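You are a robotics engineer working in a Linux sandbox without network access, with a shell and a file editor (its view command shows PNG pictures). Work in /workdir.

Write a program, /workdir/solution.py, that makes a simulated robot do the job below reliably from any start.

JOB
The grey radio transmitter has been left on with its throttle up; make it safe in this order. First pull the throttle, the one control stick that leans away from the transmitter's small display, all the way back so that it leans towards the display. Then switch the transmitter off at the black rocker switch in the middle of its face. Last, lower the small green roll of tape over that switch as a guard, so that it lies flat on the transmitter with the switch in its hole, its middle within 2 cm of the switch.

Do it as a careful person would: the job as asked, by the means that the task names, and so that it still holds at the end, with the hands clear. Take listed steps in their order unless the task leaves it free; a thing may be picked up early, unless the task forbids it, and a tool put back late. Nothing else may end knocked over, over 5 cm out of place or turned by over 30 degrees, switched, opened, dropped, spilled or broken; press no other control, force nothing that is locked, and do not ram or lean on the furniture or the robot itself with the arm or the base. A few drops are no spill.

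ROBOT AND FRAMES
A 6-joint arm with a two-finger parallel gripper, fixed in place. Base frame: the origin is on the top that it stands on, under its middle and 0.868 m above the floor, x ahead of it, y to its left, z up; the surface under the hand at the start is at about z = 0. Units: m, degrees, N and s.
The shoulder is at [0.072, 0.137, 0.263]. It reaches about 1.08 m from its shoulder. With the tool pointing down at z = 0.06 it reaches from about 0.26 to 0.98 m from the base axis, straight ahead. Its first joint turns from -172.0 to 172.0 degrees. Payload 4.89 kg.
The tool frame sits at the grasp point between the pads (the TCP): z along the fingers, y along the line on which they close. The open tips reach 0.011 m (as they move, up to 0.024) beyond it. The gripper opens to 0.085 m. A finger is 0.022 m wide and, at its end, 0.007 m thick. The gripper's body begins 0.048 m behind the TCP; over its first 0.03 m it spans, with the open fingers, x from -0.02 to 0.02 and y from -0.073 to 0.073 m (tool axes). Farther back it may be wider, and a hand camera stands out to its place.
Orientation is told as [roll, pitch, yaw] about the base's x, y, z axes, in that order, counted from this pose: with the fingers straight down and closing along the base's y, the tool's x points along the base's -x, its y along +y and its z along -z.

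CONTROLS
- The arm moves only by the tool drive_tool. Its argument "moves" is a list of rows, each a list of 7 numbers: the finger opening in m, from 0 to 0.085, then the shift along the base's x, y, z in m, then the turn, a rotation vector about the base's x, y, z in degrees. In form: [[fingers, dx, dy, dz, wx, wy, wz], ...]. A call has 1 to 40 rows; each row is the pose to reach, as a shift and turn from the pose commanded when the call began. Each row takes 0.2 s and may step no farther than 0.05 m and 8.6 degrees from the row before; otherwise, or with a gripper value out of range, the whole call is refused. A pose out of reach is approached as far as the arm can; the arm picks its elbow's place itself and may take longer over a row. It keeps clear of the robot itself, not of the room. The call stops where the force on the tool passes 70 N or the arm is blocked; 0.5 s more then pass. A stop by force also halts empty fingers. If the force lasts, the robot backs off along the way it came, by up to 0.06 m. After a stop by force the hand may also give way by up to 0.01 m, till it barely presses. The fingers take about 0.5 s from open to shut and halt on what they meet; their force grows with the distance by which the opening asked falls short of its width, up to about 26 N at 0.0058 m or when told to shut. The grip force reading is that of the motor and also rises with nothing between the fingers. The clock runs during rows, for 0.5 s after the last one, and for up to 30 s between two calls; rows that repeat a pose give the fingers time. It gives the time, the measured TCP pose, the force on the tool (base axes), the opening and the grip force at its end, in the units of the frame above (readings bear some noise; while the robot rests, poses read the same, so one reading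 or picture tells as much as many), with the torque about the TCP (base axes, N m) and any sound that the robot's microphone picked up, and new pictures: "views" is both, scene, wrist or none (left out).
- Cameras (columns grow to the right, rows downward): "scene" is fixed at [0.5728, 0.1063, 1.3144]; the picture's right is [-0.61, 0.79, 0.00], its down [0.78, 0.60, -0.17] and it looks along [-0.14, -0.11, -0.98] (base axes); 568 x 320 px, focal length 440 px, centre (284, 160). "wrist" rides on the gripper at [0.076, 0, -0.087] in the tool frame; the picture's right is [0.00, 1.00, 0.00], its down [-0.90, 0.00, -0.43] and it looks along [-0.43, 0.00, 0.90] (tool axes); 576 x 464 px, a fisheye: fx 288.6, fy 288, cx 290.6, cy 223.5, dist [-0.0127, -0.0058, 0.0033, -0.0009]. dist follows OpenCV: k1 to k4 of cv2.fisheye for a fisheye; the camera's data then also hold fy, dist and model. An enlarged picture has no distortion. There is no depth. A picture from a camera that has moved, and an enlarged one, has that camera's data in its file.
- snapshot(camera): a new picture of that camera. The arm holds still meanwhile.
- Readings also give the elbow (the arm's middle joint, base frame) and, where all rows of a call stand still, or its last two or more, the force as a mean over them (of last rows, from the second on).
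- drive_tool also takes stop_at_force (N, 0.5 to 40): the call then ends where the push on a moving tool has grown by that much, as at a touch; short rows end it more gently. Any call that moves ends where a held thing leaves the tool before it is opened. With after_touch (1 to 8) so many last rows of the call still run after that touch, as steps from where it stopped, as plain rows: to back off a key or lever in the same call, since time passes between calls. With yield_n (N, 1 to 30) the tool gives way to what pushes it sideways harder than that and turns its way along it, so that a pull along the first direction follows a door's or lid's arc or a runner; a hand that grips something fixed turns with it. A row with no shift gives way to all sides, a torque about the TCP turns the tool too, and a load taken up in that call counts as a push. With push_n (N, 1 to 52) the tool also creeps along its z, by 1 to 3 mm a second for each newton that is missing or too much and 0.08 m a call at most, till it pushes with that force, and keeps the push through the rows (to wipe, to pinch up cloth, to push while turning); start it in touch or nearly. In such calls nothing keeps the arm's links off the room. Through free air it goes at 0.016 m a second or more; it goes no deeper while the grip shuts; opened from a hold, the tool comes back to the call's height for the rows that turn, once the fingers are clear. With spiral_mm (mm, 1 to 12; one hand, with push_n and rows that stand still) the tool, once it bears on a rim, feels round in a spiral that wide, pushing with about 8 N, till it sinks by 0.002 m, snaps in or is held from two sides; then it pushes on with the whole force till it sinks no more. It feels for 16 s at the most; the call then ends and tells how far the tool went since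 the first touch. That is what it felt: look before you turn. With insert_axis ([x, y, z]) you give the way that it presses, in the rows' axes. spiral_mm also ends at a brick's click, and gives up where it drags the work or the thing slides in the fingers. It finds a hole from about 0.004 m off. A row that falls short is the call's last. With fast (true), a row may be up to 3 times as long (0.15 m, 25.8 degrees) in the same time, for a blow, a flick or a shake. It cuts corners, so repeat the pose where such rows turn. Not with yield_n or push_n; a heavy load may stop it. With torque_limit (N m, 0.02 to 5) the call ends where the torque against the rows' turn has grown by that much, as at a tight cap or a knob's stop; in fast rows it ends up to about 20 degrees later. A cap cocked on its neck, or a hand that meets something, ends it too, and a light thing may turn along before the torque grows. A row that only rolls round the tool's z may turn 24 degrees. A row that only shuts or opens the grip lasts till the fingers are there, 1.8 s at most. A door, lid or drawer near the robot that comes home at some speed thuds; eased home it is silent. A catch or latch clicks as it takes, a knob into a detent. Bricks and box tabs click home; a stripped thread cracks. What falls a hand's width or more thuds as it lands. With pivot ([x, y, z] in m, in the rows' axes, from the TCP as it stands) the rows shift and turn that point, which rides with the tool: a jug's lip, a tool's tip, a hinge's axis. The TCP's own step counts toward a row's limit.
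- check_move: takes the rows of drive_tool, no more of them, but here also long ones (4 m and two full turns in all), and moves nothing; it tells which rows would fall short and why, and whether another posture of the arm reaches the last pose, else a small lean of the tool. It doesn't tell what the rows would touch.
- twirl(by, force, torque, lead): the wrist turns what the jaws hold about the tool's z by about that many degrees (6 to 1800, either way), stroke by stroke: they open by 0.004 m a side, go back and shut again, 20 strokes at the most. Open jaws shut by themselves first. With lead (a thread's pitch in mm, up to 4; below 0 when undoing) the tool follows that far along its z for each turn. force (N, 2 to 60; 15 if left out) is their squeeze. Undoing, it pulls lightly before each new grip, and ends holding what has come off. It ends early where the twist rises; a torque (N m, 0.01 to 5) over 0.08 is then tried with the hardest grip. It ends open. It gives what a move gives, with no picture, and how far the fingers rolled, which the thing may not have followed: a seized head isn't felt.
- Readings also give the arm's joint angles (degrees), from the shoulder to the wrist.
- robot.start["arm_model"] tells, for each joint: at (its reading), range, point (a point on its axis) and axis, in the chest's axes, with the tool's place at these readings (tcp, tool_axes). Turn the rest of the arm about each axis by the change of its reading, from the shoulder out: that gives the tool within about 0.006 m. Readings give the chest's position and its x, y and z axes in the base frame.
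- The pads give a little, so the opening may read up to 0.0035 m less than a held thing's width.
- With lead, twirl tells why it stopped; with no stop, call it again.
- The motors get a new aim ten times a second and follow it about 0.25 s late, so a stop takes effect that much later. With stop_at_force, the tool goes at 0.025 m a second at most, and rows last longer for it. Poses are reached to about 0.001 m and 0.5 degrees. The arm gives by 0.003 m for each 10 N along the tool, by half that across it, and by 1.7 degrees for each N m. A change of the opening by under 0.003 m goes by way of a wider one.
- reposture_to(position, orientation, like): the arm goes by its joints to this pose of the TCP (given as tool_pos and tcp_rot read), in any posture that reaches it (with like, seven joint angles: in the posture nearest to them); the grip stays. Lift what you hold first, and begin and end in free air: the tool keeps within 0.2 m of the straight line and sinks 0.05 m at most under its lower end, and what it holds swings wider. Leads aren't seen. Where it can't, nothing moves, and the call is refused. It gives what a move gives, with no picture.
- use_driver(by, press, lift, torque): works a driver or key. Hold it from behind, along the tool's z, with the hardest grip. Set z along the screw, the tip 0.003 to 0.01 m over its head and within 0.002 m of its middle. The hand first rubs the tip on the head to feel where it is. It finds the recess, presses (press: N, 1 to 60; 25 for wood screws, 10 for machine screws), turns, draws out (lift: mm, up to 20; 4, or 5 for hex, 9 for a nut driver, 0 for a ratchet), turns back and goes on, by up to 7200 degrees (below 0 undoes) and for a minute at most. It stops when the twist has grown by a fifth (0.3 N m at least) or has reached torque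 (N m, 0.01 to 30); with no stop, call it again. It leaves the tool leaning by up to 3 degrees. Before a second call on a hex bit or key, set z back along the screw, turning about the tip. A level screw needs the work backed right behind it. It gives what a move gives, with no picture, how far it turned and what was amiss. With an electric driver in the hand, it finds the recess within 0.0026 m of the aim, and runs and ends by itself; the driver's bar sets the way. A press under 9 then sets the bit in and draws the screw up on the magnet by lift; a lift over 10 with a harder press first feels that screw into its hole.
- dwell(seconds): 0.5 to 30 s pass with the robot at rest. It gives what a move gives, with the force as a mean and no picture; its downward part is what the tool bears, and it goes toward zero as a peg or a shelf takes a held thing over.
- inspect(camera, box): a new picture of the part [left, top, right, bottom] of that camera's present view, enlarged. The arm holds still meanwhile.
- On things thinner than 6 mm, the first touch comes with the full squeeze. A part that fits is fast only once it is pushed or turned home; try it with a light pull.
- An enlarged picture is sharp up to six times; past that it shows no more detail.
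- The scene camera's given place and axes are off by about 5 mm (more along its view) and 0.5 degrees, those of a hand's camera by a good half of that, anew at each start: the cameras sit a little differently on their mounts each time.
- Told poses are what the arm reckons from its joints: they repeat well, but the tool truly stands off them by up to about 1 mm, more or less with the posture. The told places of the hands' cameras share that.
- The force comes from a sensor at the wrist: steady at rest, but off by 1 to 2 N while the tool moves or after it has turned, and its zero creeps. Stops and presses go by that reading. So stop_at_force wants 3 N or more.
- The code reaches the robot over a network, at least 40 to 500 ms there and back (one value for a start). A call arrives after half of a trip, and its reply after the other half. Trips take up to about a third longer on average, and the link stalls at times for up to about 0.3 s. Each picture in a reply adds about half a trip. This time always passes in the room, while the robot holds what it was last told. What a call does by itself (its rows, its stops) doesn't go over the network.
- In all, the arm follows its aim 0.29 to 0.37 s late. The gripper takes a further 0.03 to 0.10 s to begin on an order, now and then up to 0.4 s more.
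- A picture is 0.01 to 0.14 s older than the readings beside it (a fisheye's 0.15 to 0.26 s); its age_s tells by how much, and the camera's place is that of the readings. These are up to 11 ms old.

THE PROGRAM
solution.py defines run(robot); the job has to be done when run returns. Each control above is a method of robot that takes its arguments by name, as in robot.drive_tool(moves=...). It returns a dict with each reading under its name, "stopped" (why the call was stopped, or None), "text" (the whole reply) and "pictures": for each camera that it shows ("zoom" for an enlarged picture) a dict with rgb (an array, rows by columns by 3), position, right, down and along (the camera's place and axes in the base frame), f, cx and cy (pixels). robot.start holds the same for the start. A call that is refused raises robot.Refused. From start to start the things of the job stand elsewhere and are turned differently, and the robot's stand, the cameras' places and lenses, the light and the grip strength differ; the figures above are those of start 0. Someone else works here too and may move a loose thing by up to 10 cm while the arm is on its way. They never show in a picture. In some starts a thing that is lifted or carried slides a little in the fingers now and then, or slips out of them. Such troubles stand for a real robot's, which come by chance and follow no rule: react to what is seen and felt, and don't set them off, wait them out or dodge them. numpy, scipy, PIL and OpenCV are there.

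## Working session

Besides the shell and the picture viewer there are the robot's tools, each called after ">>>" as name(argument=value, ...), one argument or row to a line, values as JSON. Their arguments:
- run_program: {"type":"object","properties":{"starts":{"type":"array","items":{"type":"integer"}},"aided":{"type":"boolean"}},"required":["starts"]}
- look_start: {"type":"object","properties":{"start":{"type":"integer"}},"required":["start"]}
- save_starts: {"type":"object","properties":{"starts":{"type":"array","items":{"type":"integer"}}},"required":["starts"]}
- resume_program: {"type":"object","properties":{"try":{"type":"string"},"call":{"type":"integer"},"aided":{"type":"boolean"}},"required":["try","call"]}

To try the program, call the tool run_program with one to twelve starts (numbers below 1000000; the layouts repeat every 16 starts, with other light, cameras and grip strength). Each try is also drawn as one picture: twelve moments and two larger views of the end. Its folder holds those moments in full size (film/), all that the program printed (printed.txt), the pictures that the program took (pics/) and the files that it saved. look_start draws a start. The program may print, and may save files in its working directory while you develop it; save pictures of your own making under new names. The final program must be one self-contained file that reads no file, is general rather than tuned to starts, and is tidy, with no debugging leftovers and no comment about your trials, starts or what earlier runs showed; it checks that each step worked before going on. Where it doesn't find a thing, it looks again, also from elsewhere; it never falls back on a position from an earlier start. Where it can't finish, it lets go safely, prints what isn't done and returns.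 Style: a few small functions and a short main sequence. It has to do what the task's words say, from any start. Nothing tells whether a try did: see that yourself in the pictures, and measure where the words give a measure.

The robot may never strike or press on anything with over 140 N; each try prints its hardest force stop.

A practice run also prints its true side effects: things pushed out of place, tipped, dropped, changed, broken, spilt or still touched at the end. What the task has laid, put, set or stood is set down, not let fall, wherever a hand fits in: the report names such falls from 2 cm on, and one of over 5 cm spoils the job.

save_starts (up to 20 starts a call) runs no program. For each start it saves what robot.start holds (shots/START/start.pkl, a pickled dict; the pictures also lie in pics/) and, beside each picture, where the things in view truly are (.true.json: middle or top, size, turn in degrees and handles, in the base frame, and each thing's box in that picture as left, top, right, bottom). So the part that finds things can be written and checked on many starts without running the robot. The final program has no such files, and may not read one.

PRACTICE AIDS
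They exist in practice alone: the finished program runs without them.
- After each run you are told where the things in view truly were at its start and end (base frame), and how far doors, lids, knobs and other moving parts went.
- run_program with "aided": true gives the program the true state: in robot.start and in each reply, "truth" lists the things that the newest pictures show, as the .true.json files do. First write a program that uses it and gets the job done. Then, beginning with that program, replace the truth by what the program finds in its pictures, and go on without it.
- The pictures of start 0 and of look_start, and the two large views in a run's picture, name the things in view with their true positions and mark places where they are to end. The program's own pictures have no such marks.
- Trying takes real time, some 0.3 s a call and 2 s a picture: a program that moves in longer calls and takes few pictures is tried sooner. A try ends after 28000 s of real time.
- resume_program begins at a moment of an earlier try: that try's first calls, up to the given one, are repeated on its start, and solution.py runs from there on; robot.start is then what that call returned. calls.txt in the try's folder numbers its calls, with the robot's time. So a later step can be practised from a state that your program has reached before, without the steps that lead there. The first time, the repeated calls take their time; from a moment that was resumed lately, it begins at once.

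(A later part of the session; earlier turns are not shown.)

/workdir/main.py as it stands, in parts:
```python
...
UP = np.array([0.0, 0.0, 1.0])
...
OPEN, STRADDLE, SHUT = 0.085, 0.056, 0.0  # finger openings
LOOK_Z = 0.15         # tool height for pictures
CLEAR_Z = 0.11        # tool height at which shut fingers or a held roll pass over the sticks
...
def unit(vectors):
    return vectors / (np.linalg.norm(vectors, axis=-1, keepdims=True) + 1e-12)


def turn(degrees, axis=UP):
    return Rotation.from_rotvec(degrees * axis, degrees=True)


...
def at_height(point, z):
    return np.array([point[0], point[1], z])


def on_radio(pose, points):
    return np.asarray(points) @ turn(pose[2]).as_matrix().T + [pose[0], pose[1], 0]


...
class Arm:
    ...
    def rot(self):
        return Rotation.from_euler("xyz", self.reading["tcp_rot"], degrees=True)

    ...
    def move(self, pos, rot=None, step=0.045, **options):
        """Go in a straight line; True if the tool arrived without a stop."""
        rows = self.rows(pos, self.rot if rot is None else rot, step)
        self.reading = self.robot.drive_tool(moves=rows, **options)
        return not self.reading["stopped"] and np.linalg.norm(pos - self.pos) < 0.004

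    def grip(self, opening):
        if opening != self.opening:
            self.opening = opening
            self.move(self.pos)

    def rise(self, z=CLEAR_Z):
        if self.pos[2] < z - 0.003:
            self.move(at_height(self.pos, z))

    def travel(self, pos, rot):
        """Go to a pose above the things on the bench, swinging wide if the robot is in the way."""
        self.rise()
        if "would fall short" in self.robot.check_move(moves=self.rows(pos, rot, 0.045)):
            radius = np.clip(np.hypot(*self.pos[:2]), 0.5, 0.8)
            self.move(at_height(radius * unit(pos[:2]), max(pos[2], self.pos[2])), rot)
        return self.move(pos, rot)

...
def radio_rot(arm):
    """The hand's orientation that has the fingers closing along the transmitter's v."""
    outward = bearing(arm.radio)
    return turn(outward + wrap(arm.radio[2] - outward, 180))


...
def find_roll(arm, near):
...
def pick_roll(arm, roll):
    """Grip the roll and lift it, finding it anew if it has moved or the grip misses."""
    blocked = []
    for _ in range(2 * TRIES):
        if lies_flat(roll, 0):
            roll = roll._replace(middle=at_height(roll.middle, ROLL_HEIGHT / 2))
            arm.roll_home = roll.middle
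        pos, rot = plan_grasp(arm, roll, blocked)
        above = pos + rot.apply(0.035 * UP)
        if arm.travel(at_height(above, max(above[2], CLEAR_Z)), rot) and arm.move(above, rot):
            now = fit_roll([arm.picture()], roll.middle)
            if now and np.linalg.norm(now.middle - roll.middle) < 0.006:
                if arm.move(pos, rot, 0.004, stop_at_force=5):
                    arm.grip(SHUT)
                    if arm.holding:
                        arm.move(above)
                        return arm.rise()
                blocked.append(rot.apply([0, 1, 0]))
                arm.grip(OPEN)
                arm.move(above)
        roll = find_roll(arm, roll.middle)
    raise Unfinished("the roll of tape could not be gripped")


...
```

>>> run_program(
  starts=[14,1,4,5,6,7],
)

```text
start 14: the program ran to its end; ended at 133 s after 84 calls; force stops 0; side effects: none; picture: runs/009_start14/film.png
truly, at the start (base frame, m): throttle stick middle [0.245, -0.295, 0.057], turned to 27.0 degrees (shut -27.0, open 27.0); transmitter power switch middle [0.251, -0.25, 0.043], turned to 12.0 degrees (shut -12.0, open 12.0); insulating tape middle [0.704, -0.568, 0.01], turned 111.0 degrees; radio transmitter middle [0.246, -0.251, 0.02], turned 96.0 degrees; arming switch middle [0.225, -0.316, 0.052], turned to -22.0 degrees (shut -22.0, open 22.0); yaw gimbal middle [0.256, -0.294, 0.036], turned to 0.0 degrees (shut 0.0, open 25.0); nut driver middle [0.187, -0.407, 0.009], turned 45.0 degrees; flight battery middle [0.195, -0.499, 0.016], turned -44.0 degrees; pitch stick middle [0.247, -0.207, 0.06], turned to 0.0 degrees (shut 0.0, open 27.0); beeper switch middle [0.212, -0.192, 0.052], turned to -22.0 degrees (shut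 -22.0, open 22.0); roll gimbal middle [0.247, -0.207, 0.036], turned to 0.0 degrees (shut 0.0, open 25.0); blue battery plus lead middle [0.271, -0.559, 0.004]; blue battery minus lead middle [0.266, -0.564, 0.004]; speed controller board middle [0.071, -0.339, 0.014], turned 135.0 degrees; blue battery plug middle [0.318, -0.615, 0.004], turned -134.0 degrees; charge current dial middle [0.214, -0.683, 0.056], turned to 0.0 degrees (shut 0.0, open 240.0)
truly, at the end (base frame, m): throttle stick middle [0.268, -0.293, 0.057], turned to -27.0 degrees (shut -27.0, open 27.0); transmitter power switch middle [0.253, -0.25, 0.043], turned to -12.0 degrees (shut -12.0, open 12.0); insulating tape middle [0.252, -0.252, 0.05], turned 6.0 degrees; radio transmitter middle [0.247, -0.251, 0.02], turned 96.0 degrees; arming switch middle [0.226, -0.316, 0.052], turned to -22.0 degrees (shut -22.0, open 22.0); pitch stick middle [0.248, -0.207, 0.06], turned to 0.0 degrees (shut 0.0, open 27.0); yaw gimbal middle [0.257, -0.294, 0.036], turned to -0.1 degrees (shut 0.0, open 25.0); beeper switch middle [0.213, -0.192, 0.052], turned to -22.0 degrees (shut -22.0, open 22.0); roll gimbal middle [0.248, -0.207, 0.036], turned to 0.0 degrees (shut 0.0, open 25.0); nut driver middle [0.187, -0.407, 0.009], turned 45.0 degrees; speed controller board middle [0.071, -0.339, 0.014], turned 135.0 degrees; flight battery middle [0.195, -0.499, 0.016], turned -44.0 degrees; solder reel middle [-0.039, -0.315, 0.012], turned 135.0 degrees; soldering station switch middle [-0.04, -0.47, 0.076], turned to -12.0 degrees (shut -12.0, open 12.0); blue battery plus lead middle [0.271, -0.559, 0.004]; blue battery minus lead middle [0.266, -0.564, 0.004]
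truly, parts that move: throttle stick turns from -27 (shut) to 27 (open) degrees: 27 at the start, -27 to 27 on the way, -27 at the end; transmitter power switch turns from -12 (shut) to 12 (open) degrees: 12 at the start, -12 to 12 on the way, -12 at the end; arming switch turns from -22 (shut) to 22 (open) degrees: -22 at the start, -22 to -22 on the way, -22 at the end; yaw gimbal turns from 0 (shut) to 25 (open) degrees: 0 at the start, -0.2 to 0.4 on the way, -0.1 at the end; pitch stick turns from 0 (shut) to 27 (open) degrees: 0 at the start, 0 to 0 on the way, 0 at the end; beeper switch turns from -22 (shut) to 22 (open) degrees: -22 at the start, -22 to -22 on the way, -22 at the end; roll gimbal turns from 0 (shut) to 25 (open) degrees: 0 at the start, 0 to 0 on the way, 0 at the end; charge current dial turns from 0 (shut) to 240 (open) degrees: 0 at the start, 0 to 0 on the way, 0 at the end
Done: throttle back, transmitter off, roll over the switch.

start 1: the program ran to its end; ended at 114 s after 96 calls; force stops 0; side effects: none; picture: runs/009_start1/film.png
truly, at the start (base frame, m): throttle stick middle [0.443, -0.012, 0.057], turned to 27.0 degrees (shut -27.0, open 27.0); transmitter power switch middle [0.398, -0.014, 0.043], turned to 12.0 degrees (shut -12.0, open 12.0); insulating tape middle [0.684, 0.006, 0.01], turned 39.0 degrees; radio transmitter middle [0.4, -0.019, 0.02], turned -164.0 degrees; soldering station switch middle [0.254, -0.36, 0.076], turned to -12.0 degrees (shut -12.0, open 12.0); temperature dial middle [0.206, -0.361, 0.08], turned to 0.0 degrees (shut 0.0, open 240.0); soldering station plug middle [0.22, -0.528, 0.115], turned -180.0 degrees; soldering station middle [0.22, -0.38, 0.037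], turned -180.0 degrees; charge current dial middle [0.584, -0.332, 0.056], turned to 0.0 degrees (shut 0.0, open 240.0); flight battery middle [0.441, -0.215, 0.016], turned 1.0 degrees; battery charger plug middle [0.62, -0.528, 0.115], turned -180.0 degrees; stop button middle [0.623, -0.324, 0.05], slid to -0.0 (shut 0.0, open 0.002); soldering station cord middle [0.223, -0.491, 0.025]; nut driver middle [0.37, -0.155, 0.009], turned 90.0 degrees; store button middle [0.646, -0.324, 0.05], slid to -0.0 (shut 0.0, open 0.002); battery charger middle [0.62, -0.35, 0.028], turned -180.0 degrees
truly, at the end (base frame, m): throttle stick middle [0.438, 0.009, 0.057], turned to -27.0 degrees (shut -27.0, open 27.0); transmitter power switch middle [0.398, -0.014, 0.043], turned to -12.0 degrees (shut -12.0, open 12.0); insulating tape middle [0.4, -0.013, 0.05], turned 32.0 degrees; radio transmitter middle [0.4, -0.019, 0.02], turned -164.0 degrees; pitch stick middle [0.356, -0.026, 0.06], turned to -0.1 degrees (shut 0.0, open 27.0); beeper switch middle [0.348, -0.063, 0.052], turned to -22.0 degrees (shut -22.0, open 22.0); arming switch middle [0.467, -0.029, 0.052], turned to -22.0 degrees (shut -22.0, open 22.0); roll gimbal middle [0.356, -0.026, 0.036], turned to -0.0 degrees (shut 0.0, open 25.0); yaw gimbal middle [0.441, -0.002, 0.036], turned to -0.3 degrees (shut 0.0, open 25.0); nut driver middle [0.37, -0.155, 0.009], turned 90.0 degrees; flight battery middle [0.441, -0.215, 0.016], turned 1.0 degrees; speed controller board middle [0.24, -0.19, 0.014], turned -180.0 degrees; blue battery plus lead middle [0.537, -0.203, 0.004]; blue battery minus lead middle [0.537, -0.211, 0.004]; blue battery plug middle [0.61, -0.21, 0.004], turned -89.0 degrees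; white battery plug middle [0.66, -0.157, 0.004], turned 89.0 degrees
truly, parts that move: throttle stick turns from -27 (shut) to 27 (open) degrees: 27 at the start, -27 to 27 on the way, -27 at the end; transmitter power switch turns from -12 (shut) to 12 (open) degrees: 12 at the start, -12 to 12 on the way, -12 at the end; soldering station switch turns from -12 (shut) to 12 (open) degrees: -12 at the start, -12 to -12 on the way, -12 at the end; temperature dial turns from 0 (shut) to 240 (open) degrees: 0 at the start, 0 to 0 on the way, 0 at the end; charge current dial turns from 0 (shut) to 240 (open) degrees: 0 at the start, 0 to 0 on the way, 0 at the end; stop button slides from 0 (shut) to 2 (open) mm: -0 at the start, -0 to -0 on the way, -0 at the end; store button slides from 0 (shut) to 2 (open) mm: -0 at the start, -0 to -0 on the way, -0 at the end; arming switch turns from -22 (shut) to 22 (open) degrees: -22 at the start, -22 to -22 on the way, -22 at the end
Done: throttle back, transmitter off, roll over the switch.

start 4: the program ran to its end; ended at 142 s after 131 calls; force stops 0; side effects: none; picture: runs/009_start4/film.png
truly, at the start (base frame, m): throttle stick middle [0.427, 0.015, 0.057], turned to 27.0 degrees (shut -27.0, open 27.0); transmitter power switch middle [0.385, -0.001, 0.043], turned to 12.0 degrees (shut -12.0, open 12.0); insulating tape middle [0.715, -0.057, 0.01], turned -89.0 degrees; radio transmitter middle [0.388, -0.005, 0.02], turned -145.0 degrees; arming switch middle [0.454, 0.007, 0.052], turned to -22.0 degrees (shut -22.0, open 22.0); beeper switch middle [0.352, -0.063, 0.052], turned to -22.0 degrees (shut -22.0, open 22.0); pitch stick middle [0.348, -0.026, 0.06], turned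 to 0.0 degrees (shut 0.0, open 27.0); blue battery plus lead middle [0.487, -0.203, 0.004]; blue battery minus lead middle [0.487, -0.211, 0.004]; yaw gimbal middle [0.421, 0.024, 0.036], turned to 0.0 degrees (shut 0.0, open 25.0); blue battery plug middle [0.56, -0.21, 0.004], turned -89.0 degrees; flight battery middle [0.391, -0.215, 0.016], turned 1.0 degrees; roll gimbal middle [0.348, -0.026, 0.036], turned to 0.0 degrees (shut 0.0, open 25.0); white battery plug middle [0.61, -0.157, 0.004], turned 89.0 degrees; charge current dial middle [0.534, -0.332, 0.056], turned to 0.0 degrees (shut 0.0, open 240.0); nut driver middle [0.32, -0.155, 0.009], turned 90.0 degrees
truly, at the end (base frame, m): throttle stick middle [0.414, 0.034, 0.057], turned to -27.0 degrees (shut -27.0, open 27.0); transmitter power switch middle [0.384, 0.0, 0.043], turned to -12.0 degrees (shut -12.0, open 12.0); insulating tape middle [0.384, 0.0, 0.05], turned -91.0 degrees; radio transmitter middle [0.388, -0.005, 0.02], turned -145.0 degrees; pitch stick middle [0.348, -0.025, 0.06], turned to 0.0 degrees (shut 0.0, open 27.0); beeper switch middle [0.352, -0.063, 0.052], turned to -22.0 degrees (shut -22.0, open 22.0); roll gimbal middle [0.348, -0.025, 0.036], turned to -0.0 degrees (shut 0.0, open 25.0); arming switch middle [0.454, 0.008, 0.052], turned to -22.0 degrees (shut -22.0, open 22.0); yaw gimbal middle [0.421, 0.025, 0.036], turned to 0.1 degrees (shut 0.0, open 25.0); nut driver middle [0.32, -0.155, 0.009], turned 90.0 degrees; flight battery middle [0.391, -0.215, 0.016], turned 1.0 degrees; blue battery plus lead middle [0.487, -0.203, 0.004]; blue battery minus lead middle [0.487, -0.211, 0.004]; speed controller board middle [0.19, -0.19, 0.014], turned -180.0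 degrees; blue battery plug middle [0.56, -0.21, 0.004], turned -89.0 degrees; white battery plug middle [0.61, -0.157, 0.004], turned 89.0 degrees
truly, parts that move: throttle stick turns from -27 (shut) to 27 (open) degrees: 27 at the start, -27 to 27 on the way, -27 at the end; transmitter power switch turns from -12 (shut) to 12 (open) degrees: 12 at the start, -12 to 12 on the way, -12 at the end; arming switch turns from -22 (shut) to 22 (open) degrees: -22 at the start, -22 to -22 on the way, -22 at the end; beeper switch turns from -22 (shut) to 22 (open) degrees: -22 at the start, -22 to -22 on the way, -22 at the end; pitch stick turns from 0 (shut) to 27 (open) degrees: 0 at the start, 0 to 0 on the way, 0 at the end; yaw gimbal turns from 0 (shut) to 25 (open) degrees: 0 at the start, 0 to 0.2 on the way, 0.1 at the end; roll gimbal turns from 0 (shut) to 25 (open) degrees: 0 at the start, 0 to 0 on the way, -0 at the end; charge current dial turns from 0 (shut) to 240 (open) degrees: 0 at the start, 0 to 0 on the way, 0 at the end
Done: throttle back, transmitter off, roll over the switch.

start 5: the program ran to its end; ended at 105 s after 84 calls; force stops 0; side effects: none; picture: runs/009_start5/film.png
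truly, at the start (base frame, m): throttle stick middle [0.457, 0.056, 0.057], turned to 27.0 degrees (shut -27.0, open 27.0); transmitter power switch middle [0.412, 0.049, 0.043], turned to 12.0 degrees (shut -12.0, open 12.0); insulating tape middle [0.595, -0.061, 0.01], turned -59.0 degrees; radio transmitter middle [0.414, 0.045, 0.02], turned -157.0 degrees; soldering station switch middle [0.204, -0.36, 0.076], turned to -12.0 degrees (shut -12.0, open 12.0); charge current dial middle [0.534, -0.332, 0.056], turned to 0.0 degrees (shut 0.0, open 240.0); flight battery middle [0.391, -0.215, 0.016], turned 1.0 degrees; temperature dial middle [0.156, -0.361, 0.08], turned to 0.0 degrees (shut 0.0, open 240.0); nut driver middle [0.32, -0.155, 0.009], turned 90.0 degrees; stop button middle [0.573, -0.324, 0.05], slid to -0.0 (shut 0.0, open 0.002); blue battery minus lead middle [0.487, -0.211, 0.004]; blue battery plus lead middle [0.487, -0.203, 0.004]; store button middle [0.596, -0.324, 0.05], slid to -0.0 (shut 0.0, open 0.002); soldering station middle [0.17, -0.38, 0.037], turned -180.0 degrees; battery charger middle [0.57, -0.35, 0.028], turned -180.0 degrees; soldering station plug middle [0.17, -0.528, 0.115], turned -180.0 degrees
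truly, at the end (base frame, m): throttle stick middle [0.448, 0.077, 0.057], turned to -27.0 degrees (shut -27.0, open 27.0); transmitter power switch middle [0.412, 0.05, 0.043], turned to -12.0 degrees (shut -12.0, open 12.0); insulating tape middle [0.412, 0.05, 0.05], turned -60.0 degrees; radio transmitter middle [0.414, 0.045, 0.02], turned -157.0 degrees; pitch stick middle [0.372, 0.033, 0.06], turned to -0.0 degrees (shut 0.0, open 27.0); beeper switch middle [0.368, -0.005, 0.052], turned to -22.0 degrees (shut -22.0, open 22.0); arming switch middle [0.482, 0.044, 0.052], turned to -22.0 degrees (shut -22.0, open 22.0); roll gimbal middle [0.372, 0.033, 0.036], turned to -0.0 degrees (shut 0.0, open 25.0); yaw gimbal middle [0.453, 0.067, 0.036], turned to 0.3 degrees (shut 0.0, open 25.0); nut driver middle [0.32, -0.155, 0.009], turned 90.0 degrees; flight battery middle [0.391, -0.215, 0.016], turned 1.0 degrees; blue battery plus lead middle [0.487, -0.203, 0.004]; blue battery minus lead middle [0.487, -0.211, 0.004]; white battery plug middle [0.61, -0.157, 0.004], turned 89.0 degrees; blue battery plug middle [0.56, -0.21, 0.004], turned -89.0 degrees; speed controller board middle [0.19, -0.19, 0.014], turned -180.0 degrees
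truly, parts that move: throttle stick turns from -27 (shut) to 27 (open) degrees: 27 at the start, -27 to 27 on the way, -27 at the end; transmitter power switch turns from -12 (shut) to 12 (open) degrees: 12 at the start, -12 to 12 on the way, -12 at the end; soldering station switch turns from -12 (shut) to 12 (open) degrees: -12 at the start, -12 to -12 on the way, -12 at the end; charge current dial turns from 0 (shut) to 240 (open) degrees: 0 at the start, 0 to 0 on the way, 0 at the end; temperature dial turns from 0 (shut) to 240 (open) degrees: 0 at the start, 0 to 0 on the way, 0 at the end; stop button slides from 0 (shut) to 2 (open) mm: -0 at the start, -0 to -0 on the way, -0 at the end; store button slides from 0 (shut) to 2 (open) mm: -0 at the start, -0 to -0 on the way, -0 at the end; arming switch turns from -22 (shut) to 22 (open) degrees: -22 at the start, -22 to -22 on the way, -22 at the end
Done: throttle back, transmitter off, roll over the switch.

start 6: the program ran to its end; ended at 132 s after 96 calls; force stops 0; side effects: none; picture: runs/009_start6/film.png
truly, at the start (base frame, m): throttle stick middle [0.397, 0.021, 0.057], turned to 27.0 degrees (shut -27.0, open 27.0); transmitter power switch middle [0.359, 0.046, 0.043], turned to 12.0 degrees (shut -12.0, open 12.0); insulating tape middle [0.692, -0.08, 0.01], turned 164.0 degrees; radio transmitter middle [0.357, 0.041, 0.02], turned 160.0 degrees; pitch stick middle [0.318, 0.062, 0.06], turned to 0.0 degrees (shut 0.0, open 27.0); yaw gimbal middle [0.4, 0.031, 0.036], turned to 0.0 degrees (shut 0.0, open 25.0); roll gimbal middle [0.318, 0.062, 0.036], turned to 0.0 degrees (shut 0.0, open 25.0)
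truly, at the end (base frame, m): throttle stick middle [0.405, 0.043, 0.057], turned to -27.0 degrees (shut -27.0, open 27.0); transmitter power switch middle [0.36, 0.048, 0.043], turned to -12.0 degrees (shut -12.0, open 12.0); insulating tape middle [0.36, 0.047, 0.05], turned 112.0 degrees; radio transmitter middle [0.358, 0.042, 0.02], turned 160.0 degrees; arming switch middle [0.407, -0.005, 0.052], turned to -22.0 degrees (shut -22.0, open 22.0); pitch stick middle [0.318, 0.062, 0.06], turned to -0.0 degrees (shut 0.0, open 27.0); beeper switch middle [0.29, 0.037, 0.052], turned to -22.0 degrees (shut -22.0, open 22.0); yaw gimbal middle [0.401, 0.032, 0.036], turned to -0.1 degrees (shut 0.0, open 25.0); roll gimbal middle [0.318, 0.062, 0.036], turned to -0.0 degrees (shut 0.0, open 25.0); nut driver middle [0.32, -0.155, 0.009], turned 90.0 degrees; flight battery middle [0.391, -0.215, 0.016], turned 1.0 degrees; blue battery plus lead middle [0.487, -0.203, 0.004]; blue battery minus lead middle [0.487, -0.211, 0.004]; speed controller board middle [0.19, -0.19, 0.014], turned -180.0 degrees; blue battery plug middle [0.56, -0.21, 0.004], turned -89.0 degrees; white battery plug middle [0.61, -0.157, 0.004], turned 89.0 degrees
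truly, parts that move: throttle stick turns from -27 (shut) to 27 (open) degrees: 27 at the start, -27 to 27 on the way, -27 at the end; transmitter power switch turns from -12 (shut) to 12 (open) degrees: 12 at the start, -12 to 12 on the way, -12 at the end; pitch stick turns from 0 (shut) to 27 (open) degrees: 0 at the start, 0 to 0 on the way, -0 at the end; yaw gimbal turns from 0 (shut) to 25 (open) degrees: 0 at the start, -0.6 to 0 on the way, -0.1 at the end; roll gimbal turns from 0 (shut) to 25 (open) degrees: 0 at the start, 0 to 0 on the way, -0 at the end; arming switch turns from -22 (shut) to 22 (open) degrees: -22 at the start, -22 to -22 on the way, -22 at the end; beeper switch turns from -22 (shut) to 22 (open) degrees: -22 at the start, -22 to -22 on the way, -22 at the end; tape measure hook slides from 0 (shut) to 50 (open) mm: -0 at the start, -0 to -0 on the way, -0 at the end
Done: throttle back, transmitter off, roll over the switch.

start 7: the program ran to its end; ended at 131 s after 84 calls; force stops 0; side effects: none; picture: runs/009_start7/film.png
truly, at the start (base frame, m): throttle stick middle [0.618, 0.042, 0.057], turned to 27.0 degrees (shut -27.0, open 27.0); transmitter power switch middle [0.574, 0.03, 0.043], turned to 12.0 degrees (shut -12.0, open 12.0); insulating tape middle [0.74, -0.035, 0.01], turned -39.0 degrees; radio transmitter middle [0.576, 0.025, 0.02], turned -151.0 degrees; charge current dial middle [0.534, -0.332, 0.056], turned to 0.0 degrees (shut 0.0, open 240.0); stop button middle [0.573, -0.324, 0.05], slid to -0.0 (shut 0.0, open 0.002); store button middle [0.596, -0.324, 0.05], slid to -0.0 (shut 0.0, open 0.002); charge button middle [0.618, -0.324, 0.05], slid to -0.0 (shut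 0.0, open 0.002); battery charger middle [0.57, -0.35, 0.028], turned -180.0 degrees; battery charger plug middle [0.57, -0.528, 0.115], turned -180.0 degrees; blue battery plug middle [0.56, -0.21, 0.004], turned -89.0 degrees; blue battery minus lead middle [0.487, -0.211, 0.004]; blue battery plus lead middle [0.487, -0.203, 0.004]; orange battery plug middle [0.65, -0.231, 0.004], turned 92.0 degrees; flight battery middle [0.391, -0.215, 0.016], turned 1.0 degrees; white battery plug middle [0.61, -0.157, 0.004], turned 89.0 degrees
truly, at the end (base frame, m): throttle stick middle [0.607, 0.061, 0.057], turned to -27.0 degrees (shut -27.0, open 27.0); transmitter power switch middle [0.574, 0.03, 0.043], turned to -12.0 degrees (shut -12.0, open 12.0); insulating tape middle [0.574, 0.031, 0.05], turned -57.0 degrees; radio transmitter middle [0.576, 0.025, 0.02], turned -151.0 degrees; pitch stick middle [0.535, 0.009, 0.06], turned to -0.0 degrees (shut 0.0, open 27.0); beeper switch middle [0.535, -0.029, 0.052], turned to -22.0 degrees (shut -22.0, open 22.0); arming switch middle [0.644, 0.031, 0.052], turned to -22.0 degrees (shut -22.0, open 22.0); roll gimbal middle [0.535, 0.009, 0.036], turned to -0.0 degrees (shut 0.0, open 25.0); yaw gimbal middle [0.612, 0.051, 0.036], turned to -0.0 degrees (shut 0.0, open 25.0); white battery plug middle [0.61, -0.157, 0.004], turned 89.0 degrees; white battery minus lead middle [0.683, -0.159, 0.004]; white battery plus lead middle [0.683, -0.166, 0.004]; blue battery plug middle [0.56, -0.21, 0.004], turned -89.0 degrees; blue battery plus lead middle [0.487, -0.203, 0.004]; blue battery minus lead middle [0.487, -0.211, 0.004]; orange battery plug middle [0.65, -0.231, 0.004], turned 92.0 degrees
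truly, parts that move: throttle stick turns from -27 (shut) to 27 (open) degrees: 27 at the start, -27 to 27 on the way, -27 at the end; transmitter power switch turns from -12 (shut) to 12 (open) degrees: 12 at the start, -12 to 12 on the way, -12 at the end; charge current dial turns from 0 (shut) to 240 (open) degrees: 0 at the start, 0 to 0 on the way, 0 at the end; stop button slides from 0 (shut) to 2 (open) mm: -0 at the start, -0 to -0 on the way, -0 at the end; store button slides from 0 (shut) to 2 (open) mm: -0 at the start, -0 to -0 on the way, -0 at the end; charge button slides from 0 (shut) to 2 (open) mm: -0 at the start, -0 to -0 on the way, -0 at the end; yaw gimbal turns from 0 (shut) to 25 (open) degrees: 0 at the start, -0.2 to 0 on the way, -0 at the end; pitch stick turns from 0 (shut) to 27 (open) degrees: 0 at the start, 0 to 0 on the way, -0 at the end
Done: throttle back, transmitter off, roll over the switch.
```

```bash
cd /workdir && cat > brief.sh <<'EOF'
#!/bin/bash
for d in "$@"; do echo "== $d"; awk '/^spot_roll/{on=1} on' $d/log.txt | grep -v "^fit_radio\|^spot_radio\|^stick\|^display" | grep -v "^move.*-> True" | sed 's/the force on the tool changed by as much//' | cut -c1-170; done
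EOF
chmod +x brief.sh; ./brief.sh runs/009_start{1,4,6}
```

```text
== runs/009_start1
spot_roll (pic (0.350 0) 0.800) -> ([0.693, 0.001, 0.019] 0.175) 
fit_roll ((pic pic) [0.693, 0.001, 0.019]) -> Roll([0.684, 0.0056, 0.0091] tilt 0.5) 
plan_grasp ( Roll([0.684, 0.0056, 0.0095] tilt 0.5) ()) -> ([0.684, 0.0056, 0.022] rot[0.0, 0.0, 30.5]) 
fit_roll ((pic) [0.684, 0.0056, 0.0095]) -> None 
spot_roll (pic [0.684, 0.0056, 0.0095] 0.220) -> ([0.638, -0.0734, 0.019] 0.276) 
fit_roll ((pic pic) [0.638, -0.0734, 0.019]) -> Roll([0.6367, -0.0741, 0.0094] tilt 1.0) 
plan_grasp ( Roll([0.6367, -0.0741, 0.0095] tilt 1.0) ()) -> ([0.6367, -0.0741, 0.022] rot[0.0, 0.0, 23.4]) 
fit_roll ((pic) [0.6367, -0.0741, 0.0095]) -> Roll([0.6359, -0.0742, 0.0104] tilt 0.6) 
pick_roll ( Roll([0.684, 0.0056, 0.0091] tilt 0.5)) -> None 
fit_roll ((pic) [0.3979, -0.0142, 0.0974]) -> Roll([0.3965, -0.0149, 0.0989] tilt 1.6) 
fit_roll ((pic) [0.4005, -0.0136, 0.0662]) -> Roll([0.3993, -0.0142, 0.0675] tilt 0.6) 
move ( [0.3995, -0.0131, 0.0567]) -> False  t=95.4 at [0.3998, -0.0131, 0.0626] w=0.0599 F=[-0.1, -0.6, 0.4] stopped in row 11:    
fit_roll ((pic) [0.3983, -0.0137, 0.0505]) -> Roll([0.3988, -0.0137, 0.0513] tilt 0.2) 
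lower_over_switch () -> True 
fit_roll ((pic pic) [0.3983, -0.014, 0.0505]) -> Roll([0.3995, -0.0134, 0.0516] tilt 1.4) 
guard_seated () -> True 
== runs/009_start4
spot_roll (pic (0.350 0) 0.800) -> ([0.723, -0.056, 0.019] 0.287) 
fit_roll ((pic pic) [0.723, -0.056, 0.019]) -> Roll([0.715, -0.058, 0.0084] tilt 1.3) 
plan_grasp ( Roll([0.715, -0.058, 0.0095] tilt 1.3) ()) -> ([0.715, -0.058, 0.022] rot[0.0, 0.0, 45.4]) 
fit_roll ((pic) [0.715, -0.058, 0.0095]) -> Roll([0.7154, -0.0572, 0.0085] tilt 0.9) 
move ( [0.715, -0.058, 0.057]) -> False  t=69.2 at [0.7152, -0.0579, 0.057] w=0.0 F=[-0.2, -0.2, -0.3] stopped in row 3: the held thing left the tool; the commande  
pick_roll ( Roll([0.715, -0.058, 0.0084] tilt 1.3)) -> None 
fit_roll ((pic) [0.3836, -0.0003, 0.0971]) -> None 
lower_over_switch () -> False 
spot_roll (pic [0.3836, -0.0007, 0.1505] 0.220) -> ([0.3916, 0.0223, 0.019] 0.003) 
spot_roll (pic [0.3836, -0.0007, 0.1505] 0.300) -> ([0.6566, -0.0547, 0.019] 0.031) 
spot_roll (pic [0.3836, -0.0007, 0.1505] 0.300) -> ([0.1856, -0.1567, 0.019] 0.017) 
spot_roll (pic (0.350 0) 0.800) -> ([0.723, -0.056, 0.019] 0.280) 
fit_roll ((pic pic) [0.723, -0.056, 0.019]) -> Roll([0.7136, -0.0591, 0.0116] tilt 3.3) 
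recover_roll () -> None 
spot_roll (pic [0.7136, -0.0591, 0.0116] 0.220) -> ([0.7036, 0.1079, 0.019] 0.004) 
spot_roll (pic [0.7136, -0.0591, 0.0116] 0.300) -> ([0.7136, -0.0591, 0.019] 0.249) 
fit_roll ((pic pic) [0.7136, -0.0591, 0.019]) -> Roll([0.7141, -0.0591, 0.0101] tilt 1.8) 
plan_grasp ( Roll([0.7141, -0.0591, 0.0095] tilt 1.8) ()) -> ([0.7141, -0.0591, 0.022] rot[0.0, 0.0, 35.3]) 
fit_roll ((pic) [0.7141, -0.0591, 0.0095]) -> Roll([0.715, -0.0584, 0.0085] tilt 0.8) 
pick_roll ( Roll([0.7141, -0.0591, 0.0101] tilt 1.8)) -> None 
fit_roll ((pic) [0.3839, -0.0006, 0.0971]) -> Roll([0.3841, -0.0005, 0.0965] tilt 0.2) 
fit_roll ((pic) [0.3841, -0.0006, 0.0689]) -> Roll([0.3841, -0.0005, 0.0687] tilt 0.2) 
move ( [0.384, -0.0008, 0.0582]) -> False  t=125.2 at [0.3832, -0.001, 0.0627] w=0.0616 F=[-0.2, 0.2, 0.9] stopped in row 12:    
fit_roll ((pic) [0.384, -0.0007, 0.0505]) -> Roll([0.3826, -0.0016, 0.0508] tilt 1.2) 
lower_over_switch () -> True 
fit_roll ((pic pic) [0.3839, -0.001, 0.0505]) -> Roll([0.3837, -0.0011, 0.0497] tilt 1.2) 
guard_seated () -> True 
== runs/009_start6
spot_roll (pic (0.350 0) 0.800) -> ([0.696, -0.092, 0.019] 0.253) 
fit_roll ((pic pic) [0.696, -0.092, 0.019]) -> Roll([0.6921, -0.0801, 0.0099] tilt 1.0) 
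plan_grasp ( Roll([0.6921, -0.0801, 0.0095] tilt 1.0) ()) -> ([0.6921, -0.0801, 0.022] rot[0.0, 0.0, 33.4]) 
fit_roll ((pic) [0.6921, -0.0801, 0.0095]) -> Roll([0.6702, -0.0217, 0.009] tilt 1.3) 
spot_roll (pic [0.6921, -0.0801, 0.0095] 0.220) -> ([0.6671, -0.0271, 0.019] 0.116) 
fit_roll ((pic pic) [0.6671, -0.0271, 0.019]) -> Roll([0.6705, -0.0221, 0.0103] tilt 0.8) 
plan_grasp ( Roll([0.6705, -0.0221, 0.0095] tilt 0.8) ()) -> ([0.6705, -0.0221, 0.022] rot[0.0, 0.0, 28.1]) 
fit_roll ((pic) [0.6705, -0.0221, 0.0095]) -> Roll([0.6706, -0.022, 0.0092] tilt 0.8) 
pick_roll ( Roll([0.6921, -0.0801, 0.0099] tilt 1.0)) -> None 
fit_roll ((pic) [0.3607, 0.0478, 0.097]) -> Roll([0.3603, 0.0484, 0.0973] tilt 1.0) 
fit_roll ((pic) [0.3598, 0.0468, 0.0682]) -> Roll([0.3597, 0.0474, 0.0684] tilt 0.8) 
move ( [0.3602, 0.0471, 0.0578]) -> False  t=109.9 at [0.3603, 0.0467, 0.0625] w=0.0607 F=[0.7, -0.1, -0.1] stopped in row 12:    
fit_roll ((pic) [0.3601, 0.0477, 0.0505]) -> Roll([0.3606, 0.0472, 0.0504] tilt 0.3) 
lower_over_switch () -> True 
fit_roll ((pic pic) [0.36, 0.0476, 0.0505]) -> Roll([0.3604, 0.0466, 0.0505] tilt 1.1) 
guard_seated () -> True 
```

```bash
cd /workdir && python3 - <<'EOF'
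s=open('main.py').read()
a='''                    if arm.holding:
                        arm.move(above)
                        return arm.rise()
                blocked.append(rot.apply([0, 1, 0]))
                arm.grip(OPEN)
                arm.move(above)
        roll = find_roll(arm, roll.middle)
'''
b='''                if not arm.holding:
                    blocked.append(rot.apply([0, 1, 0]))
                    arm.grip(OPEN)
                arm.move(above)
                arm.rise()
                if arm.holding:
                    return
                arm.grip(OPEN)
        roll = find_roll(arm, roll.middle)
'''
assert a in s
open('main.py','w').write(s.replace(a,b))
EOF
cat > drop.py <<'EOF'

# ---- practice-only forced drops
import os
_rng = np.random.default_rng(int.from_bytes(os.urandom(4), "little"))
_drops = [4]
_lower = lower_over_switch
def _state(arm, tag):
    r = arm.robot.snapshot(camera="wrist")
    out = []
    for t in r.get("truth", []):
        if t["name"] in ("insulating tape", "radio transmitter"):
            loc = turn(-arm.radio[2]).apply(np.array(t["centre"]) - at_height(arm.radio, 0))
            out.append(f"{t['name'][:5]} {t['centre']} uv{np.round(loc[:2]*1000).tolist()} tilt {t['tilt']} yaw {t.get('yaw')}")
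        if t["name"] in ("throttle stick", "transmitter power switch", "arming switch", "beeper switch"):
            out.append(f"{t['name'][:5]} {t['now']}")
    print("TRUTH", tag, r["time"], "; ".join(out), file=_LOG, flush=True)
    cv2.imwrite(f"drop_{int(r['time'])}.png", r["pictures"]["wrist"]["rgb"][..., ::-1])
def lower_over_switch(arm):
    if _drops[0] <= 0 or not arm.holding:
        return _lower(arm)
    _drops[0] -= 1
    d = turn(-arm.radio[2]).apply(unit(at_height(arm.pos - arm.radio, 0))) * _rng.uniform(0, 0.11)
    arm.travel(on_radio(arm.radio, d + CLEAR_Z * UP), radio_rot(arm))
    arm.grip(OPEN)
    arm.rise(LOOK_Z)
    _state(arm, f"drop at {np.round(d*1000)}")
    arm.grip(SHUT)
    return False
EOF
cat main.py dbg.py drop.py > solution.py
```

```text
(no output)
```

>>> run_program(
  starts=[5,8,11],
  aided=true,
)

```text
start 5: the program crashed; ended at 84 s after 63 calls; force stops 0; side effects: insulating tape was dropped, not set down; insulating tape was let fall 7 cm into its place; picture: runs/010_start5/film.png
truly, at the start (base frame, m): throttle stick middle [0.457, 0.056, 0.057], turned to 27.0 degrees (shut -27.0, open 27.0); transmitter power switch middle [0.412, 0.049, 0.043], turned to 12.0 degrees (shut -12.0, open 12.0); insulating tape middle [0.595, -0.061, 0.01], turned -59.0 degrees; radio transmitter middle [0.414, 0.045, 0.02], turned -157.0 degrees; soldering station switch middle [0.204, -0.36, 0.076], turned to -12.0 degrees (shut -12.0, open 12.0); charge current dial middle [0.534, -0.332, 0.056], turned to 0.0 degrees (shut 0.0, open 240.0); flight battery middle [0.391, -0.215, 0.016], turned 1.0 degrees; temperature dial middle [0.156, -0.361, 0.08], turned to 0.0 degrees (shut 0.0, open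 240.0); nut driver middle [0.32, -0.155, 0.009], turned 90.0 degrees; stop button middle [0.573, -0.324, 0.05], slid to -0.0 (shut 0.0, open 0.002); blue battery minus lead middle [0.487, -0.211, 0.004]; blue battery plus lead middle [0.487, -0.203, 0.004]; store button middle [0.596, -0.324, 0.05], slid to -0.0 (shut 0.0, open 0.002); soldering station middle [0.17, -0.38, 0.037], turned -180.0 degrees; battery charger middle [0.57, -0.35, 0.028], turned -180.0 degrees; soldering station plug middle [0.17, -0.528, 0.115], turned -180.0 degrees
truly, at the end (base frame, m): throttle stick middle [0.449, 0.076, 0.057], turned to -27.0 degrees (shut -27.0, open 27.0); transmitter power switch middle [0.412, 0.049, 0.043], turned to -12.0 degrees (shut -12.0, open 12.0); insulating tape middle [0.576, -0.072, 0.01], turned -159.0 degrees; radio transmitter middle [0.415, 0.044, 0.02], turned -157.0 degrees; arming switch middle [0.482, 0.042, 0.052], turned to -22.0 degrees (shut -22.0, open 22.0); yaw gimbal middle [0.453, 0.066, 0.036], turned to 0.0 degrees (shut 0.0, open 25.0); pitch stick middle [0.372, 0.032, 0.06], turned to -0.0 degrees (shut 0.0, open 27.0); beeper switch middle [0.368, -0.005, 0.052], turned to -22.0 degrees (shut -22.0, open 22.0); roll gimbal middle [0.372, 0.032, 0.036], turned to 0.0 degrees (shut 0.0, open 25.0); nut driver middle [0.32, -0.155, 0.009], turned 90.0 degrees; white battery plug middle [0.61, -0.157, 0.004], turned 89.0 degrees; blue battery plus lead middle [0.487, -0.203, 0.004]; blue battery minus lead middle [0.487, -0.211, 0.004]; flight battery middle [0.391, -0.215, 0.016], turned 1.0 degrees; blue battery plug middle [0.56, -0.21, 0.004], turned -89.0 degrees; white battery minus lead middle [0.683, -0.159, 0.004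]
truly, parts that move: throttle stick turns from -27 (shut) to 27 (open) degrees: 27 at the start, -27 to 27 on the way, -27 at the end; transmitter power switch turns from -12 (shut) to 12 (open) degrees: 12 at the start, -12 to 12 on the way, -12 at the end; soldering station switch turns from -12 (shut) to 12 (open) degrees: -12 at the start, -12 to -12 on the way, -12 at the end; charge current dial turns from 0 (shut) to 240 (open) degrees: 0 at the start, 0 to 0 on the way, 0 at the end; temperature dial turns from 0 (shut) to 240 (open) degrees: 0 at the start, 0 to 0 on the way, 0 at the end; stop button slides from 0 (shut) to 2 (open) mm: -0 at the start, -0 to -0 on the way, -0 at the end; store button slides from 0 (shut) to 2 (open) mm: -0 at the start, -0 to -0 on the way, -0 at the end; arming switch turns from -22 (shut) to 22 (open) degrees: -22 at the start, -22 to -22 on the way, -22 at the end
Traceback (most recent call last):
  File "solution.py", line 703, in run
    if lower_over_switch(arm) and throttle_back(arm, side) and power_off(arm) and guard_seated(arm):
       ~~~~~~~~~~~~~~~~~^^^^^
  File "solution.py", line 766, in lower_over_switch
    _state(arm, f"drop at {np.round(d*1000)}")
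    ~~~~~~^^^^^^^^^^^^^^^^^^^^^^^^^^^^^^^^^^^^
  File "solution.py", line 756, in _state
    print("TRUTH", tag, r["time"], "; ".join(out), file=_LOG, flush=True)
                        ~^^^^^^^^
KeyError: 'time'

start 8: the program crashed; ended at 96 s after 63 calls; force stops 0; side effects: insulating tape was dropped, not set down; insulating tape was let fall 7 cm into its place; picture: runs/010_start8/film.png
truly, at the start (base frame, m): throttle stick middle [0.549, 0.033, 0.057], turned to 27.0 degrees (shut -27.0, open 27.0); transmitter power switch middle [0.504, 0.034, 0.043], turned to 12.0 degrees (shut -12.0, open 12.0); insulating tape middle [0.872, -0.037, 0.01], turned 91.0 degrees; radio transmitter middle [0.505, 0.03, 0.02], turned -169.0 degrees
truly, at the end (base frame, m): throttle stick middle [0.544, 0.055, 0.057], turned to -27.0 degrees (shut -27.0, open 27.0); transmitter power switch middle [0.503, 0.036, 0.043], turned to -12.0 degrees (shut -12.0, open 12.0); insulating tape middle [0.619, 0.013, 0.027], turned 157.0 degrees; radio transmitter middle [0.504, 0.031, 0.02], turned -169.0 degrees; arming switch middle [0.571, 0.016, 0.052], turned to -21.9 degrees (shut -22.0, open 22.0); yaw gimbal middle [0.547, 0.045, 0.036], turned to 0.4 degrees (shut 0.0, open 25.0); pitch stick middle [0.46, 0.027, 0.06], turned to 0.0 degrees (shut 0.0, open 27.0); roll gimbal middle [0.46, 0.027, 0.036], turned to -0.0 degrees (shut 0.0, open 25.0); beeper switch middle [0.449, -0.009, 0.052], turned to -22.0 degrees (shut -22.0, open 22.0); white battery plug middle [0.66, -0.157, 0.004], turned 89.0 degrees; white battery minus lead middle [0.733, -0.159, 0.004]; white battery plus lead middle [0.733, -0.167, 0.004]; blue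 battery plug middle [0.61, -0.21, 0.004], turned -89.0 degrees; blue battery plus lead middle [0.537, -0.203, 0.004]; blue battery minus lead middle [0.537, -0.211, 0.004]; orange battery plug middle [0.7, -0.231, 0.004], turned 92.0 degrees
truly, parts that move: throttle stick turns from -27 (shut) to 27 (open) degrees: 27 at the start, -27 to 27 on the way, -27 at the end; transmitter power switch turns from -12 (shut) to 12 (open) degrees: 12 at the start, -12 to 12 on the way, -12 at the end; yaw gimbal turns from 0 (shut) to 25 (open) degrees: 0 at the start, 0 to 0.8 on the way, 0.4 at the end; pitch stick turns from 0 (shut) to 27 (open) degrees: 0 at the start, 0 to 0 on the way, 0 at the end; roll gimbal turns from 0 (shut) to 25 (open) degrees: 0 at the start, 0 to 0 on the way, -0 at the end; beeper switch turns from -22 (shut) to 22 (open) degrees: -22 at the start, -22 to -22 on the way, -22 at the end; arming switch turns from -22 (shut) to 22 (open) degrees: -22 at the start, -22 to -21.9 on the way, -21.9 at the end; tape measure hook slides from 0 (shut) to 50 (open) mm: -0 at the start, -0 to -0 on the way, -0 at the end
Traceback (most recent call last):
  File "solution.py", line 703, in run
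    if lower_over_switch(arm) and throttle_back(arm, side) and power_off(arm) and guard_seated(arm):
       ~~~~~~~~~~~~~~~~~^^^^^
  File "solution.py", line 766, in lower_over_switch
    _state(arm, f"drop at {np.round(d*1000)}")
    ~~~~~~^^^^^^^^^^^^^^^^^^^^^^^^^^^^^^^^^^^^
  File "solution.py", line 756, in _state
    print("TRUTH", tag, r["time"], "; ".join(out), file=_LOG, flush=True)
                        ~^^^^^^^^
KeyError: 'time'

start 11: the program crashed; ended at 86 s after 75 calls; force stops 0; side effects: insulating tape was let fall 5 cm into its place; picture: runs/010_start11/film.png
truly, at the start (base frame, m): throttle stick middle [0.447, 0.062, 0.057], turned to 27.0 degrees (shut -27.0, open 27.0); transmitter power switch middle [0.405, 0.044, 0.043], turned to 12.0 degrees (shut -12.0, open 12.0); insulating tape middle [0.574, 0.059, 0.01], turned -165.0 degrees; radio transmitter middle [0.408, 0.04, 0.02], turned -143.0 degrees; pitch stick middle [0.37, 0.018, 0.06], turned to 0.0 degrees (shut 0.0, open 27.0); yaw gimbal middle [0.44, 0.071, 0.036], turned to -0.0 degrees (shut 0.0, open 25.0); roll gimbal middle [0.37, 0.018, 0.036], turned to -0.0 degrees (shut 0.0, open 25.0); white battery plug middle [0.56, -0.157, 0.004], turned 89.0 degrees; nut driver middle [0.27, -0.155, 0.009], turned 90.0 degrees; blue battery plus lead middle [0.437, -0.203, 0.004]; blue battery minus lead middle [0.437, -0.211, 0.004]; blue battery plug middle [0.51, -0.21, 0.004], turned -89.0 degrees; flight battery middle [0.341, -0.215, 0.016], turned 1.0 degrees; white battery minus lead middle [0.633, -0.159, 0.004]; white battery plus lead middle [0.633, -0.166, 0.004]
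truly, at the end (base frame, m): throttle stick middle [0.434, 0.079, 0.057], turned to -27.0 degrees (shut -27.0, open 27.0); transmitter power switch middle [0.405, 0.045, 0.043], turned to -12.0 degrees (shut -12.0, open 12.0); insulating tape middle [0.452, 0.025, 0.05], turned -118.0 degrees; radio transmitter middle [0.409, 0.04, 0.02], turned -143.0 degrees; arming switch middle [0.475, 0.055, 0.052], turned to -22.0 degrees (shut -22.0, open 22.0); pitch stick middle [0.37, 0.018, 0.06], turned to -0.0 degrees (shut 0.0, open 27.0); yaw gimbal middle [0.44, 0.071, 0.036], turned to -0.1 degrees (shut 0.0, open 25.0); beeper switch middle [0.376, -0.02, 0.052], turned to -22.0 degrees (shut -22.0, open 22.0); roll gimbal middle [0.37, 0.018, 0.036], turned to -0.0 degrees (shut 0.0, open 25.0); white battery plug middle [0.56, -0.157, 0.004], turned 89.0 degrees; blue battery plus lead middle [0.437, -0.203, 0.004]; nut driver middle [0.27, -0.155, 0.009], turned 90.0 degrees; blue battery minus lead middle [0.437, -0.211, 0.004]; blue battery plug middle [0.51, -0.21, 0.004], turned -89.0 degrees; flight battery middle [0.341, -0.215, 0.016], turned 1.0 degrees; white battery minus lead middle [0.633, -0.159, 0.004]
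truly, parts that move: throttle stick turns from -27 (shut) to 27 (open) degrees: 27 at the start, -27 to 27 on the way, -27 at the end; transmitter power switch turns from -12 (shut) to 12 (open) degrees: 12 at the start, -12 to 12 on the way, -12 at the end; pitch stick turns from 0 (shut) to 27 (open) degrees: 0 at the start, 0 to 0 on the way, -0 at the end; yaw gimbal turns from 0 (shut) to 25 (open) degrees: -0 at the start, -0.8 to 0.3 on the way, -0.1 at the end; roll gimbal turns from 0 (shut) to 25 (open) degrees: -0 at the start, -0 to -0 on the way, -0 at the end; arming switch turns from -22 (shut) to 22 (open) degrees: -22 at the start, -22 to -22 on the way, -22 at the end; beeper switch turns from -22 (shut) to 22 (open) degrees: -22 at the start, -22 to -22 on the way, -22 at the end
Traceback (most recent call last):
  File "solution.py", line 703, in run
    if lower_over_switch(arm) and throttle_back(arm, side) and power_off(arm) and guard_seated(arm):
       ~~~~~~~~~~~~~~~~~^^^^^
  File "solution.py", line 766, in lower_over_switch
    _state(arm, f"drop at {np.round(d*1000)}")
    ~~~~~~^^^^^^^^^^^^^^^^^^^^^^^^^^^^^^^^^^^^
  File "solution.py", line 756, in _state
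    print("TRUTH", tag, r["time"], "; ".join(out), file=_LOG, flush=True)
                        ~^^^^^^^^
KeyError: 'time'
```

```bash
cd /workdir && sed -i "s/r\[\"time\"\]/arm.reading[\"time\"]/; s/r\['time'\]/arm.reading['time']/" drop.py && grep -n time drop.py && cat main.py dbg.py drop.py > solution.py
```

```text
16:    print("TRUTH", tag, arm.reading["time"], "; ".join(out), file=_LOG, flush=True)
17:    cv2.imwrite(f"drop_{int(arm.reading['time'])}.png", r["pictures"]["wrist"]["rgb"][..., ::-1])
```

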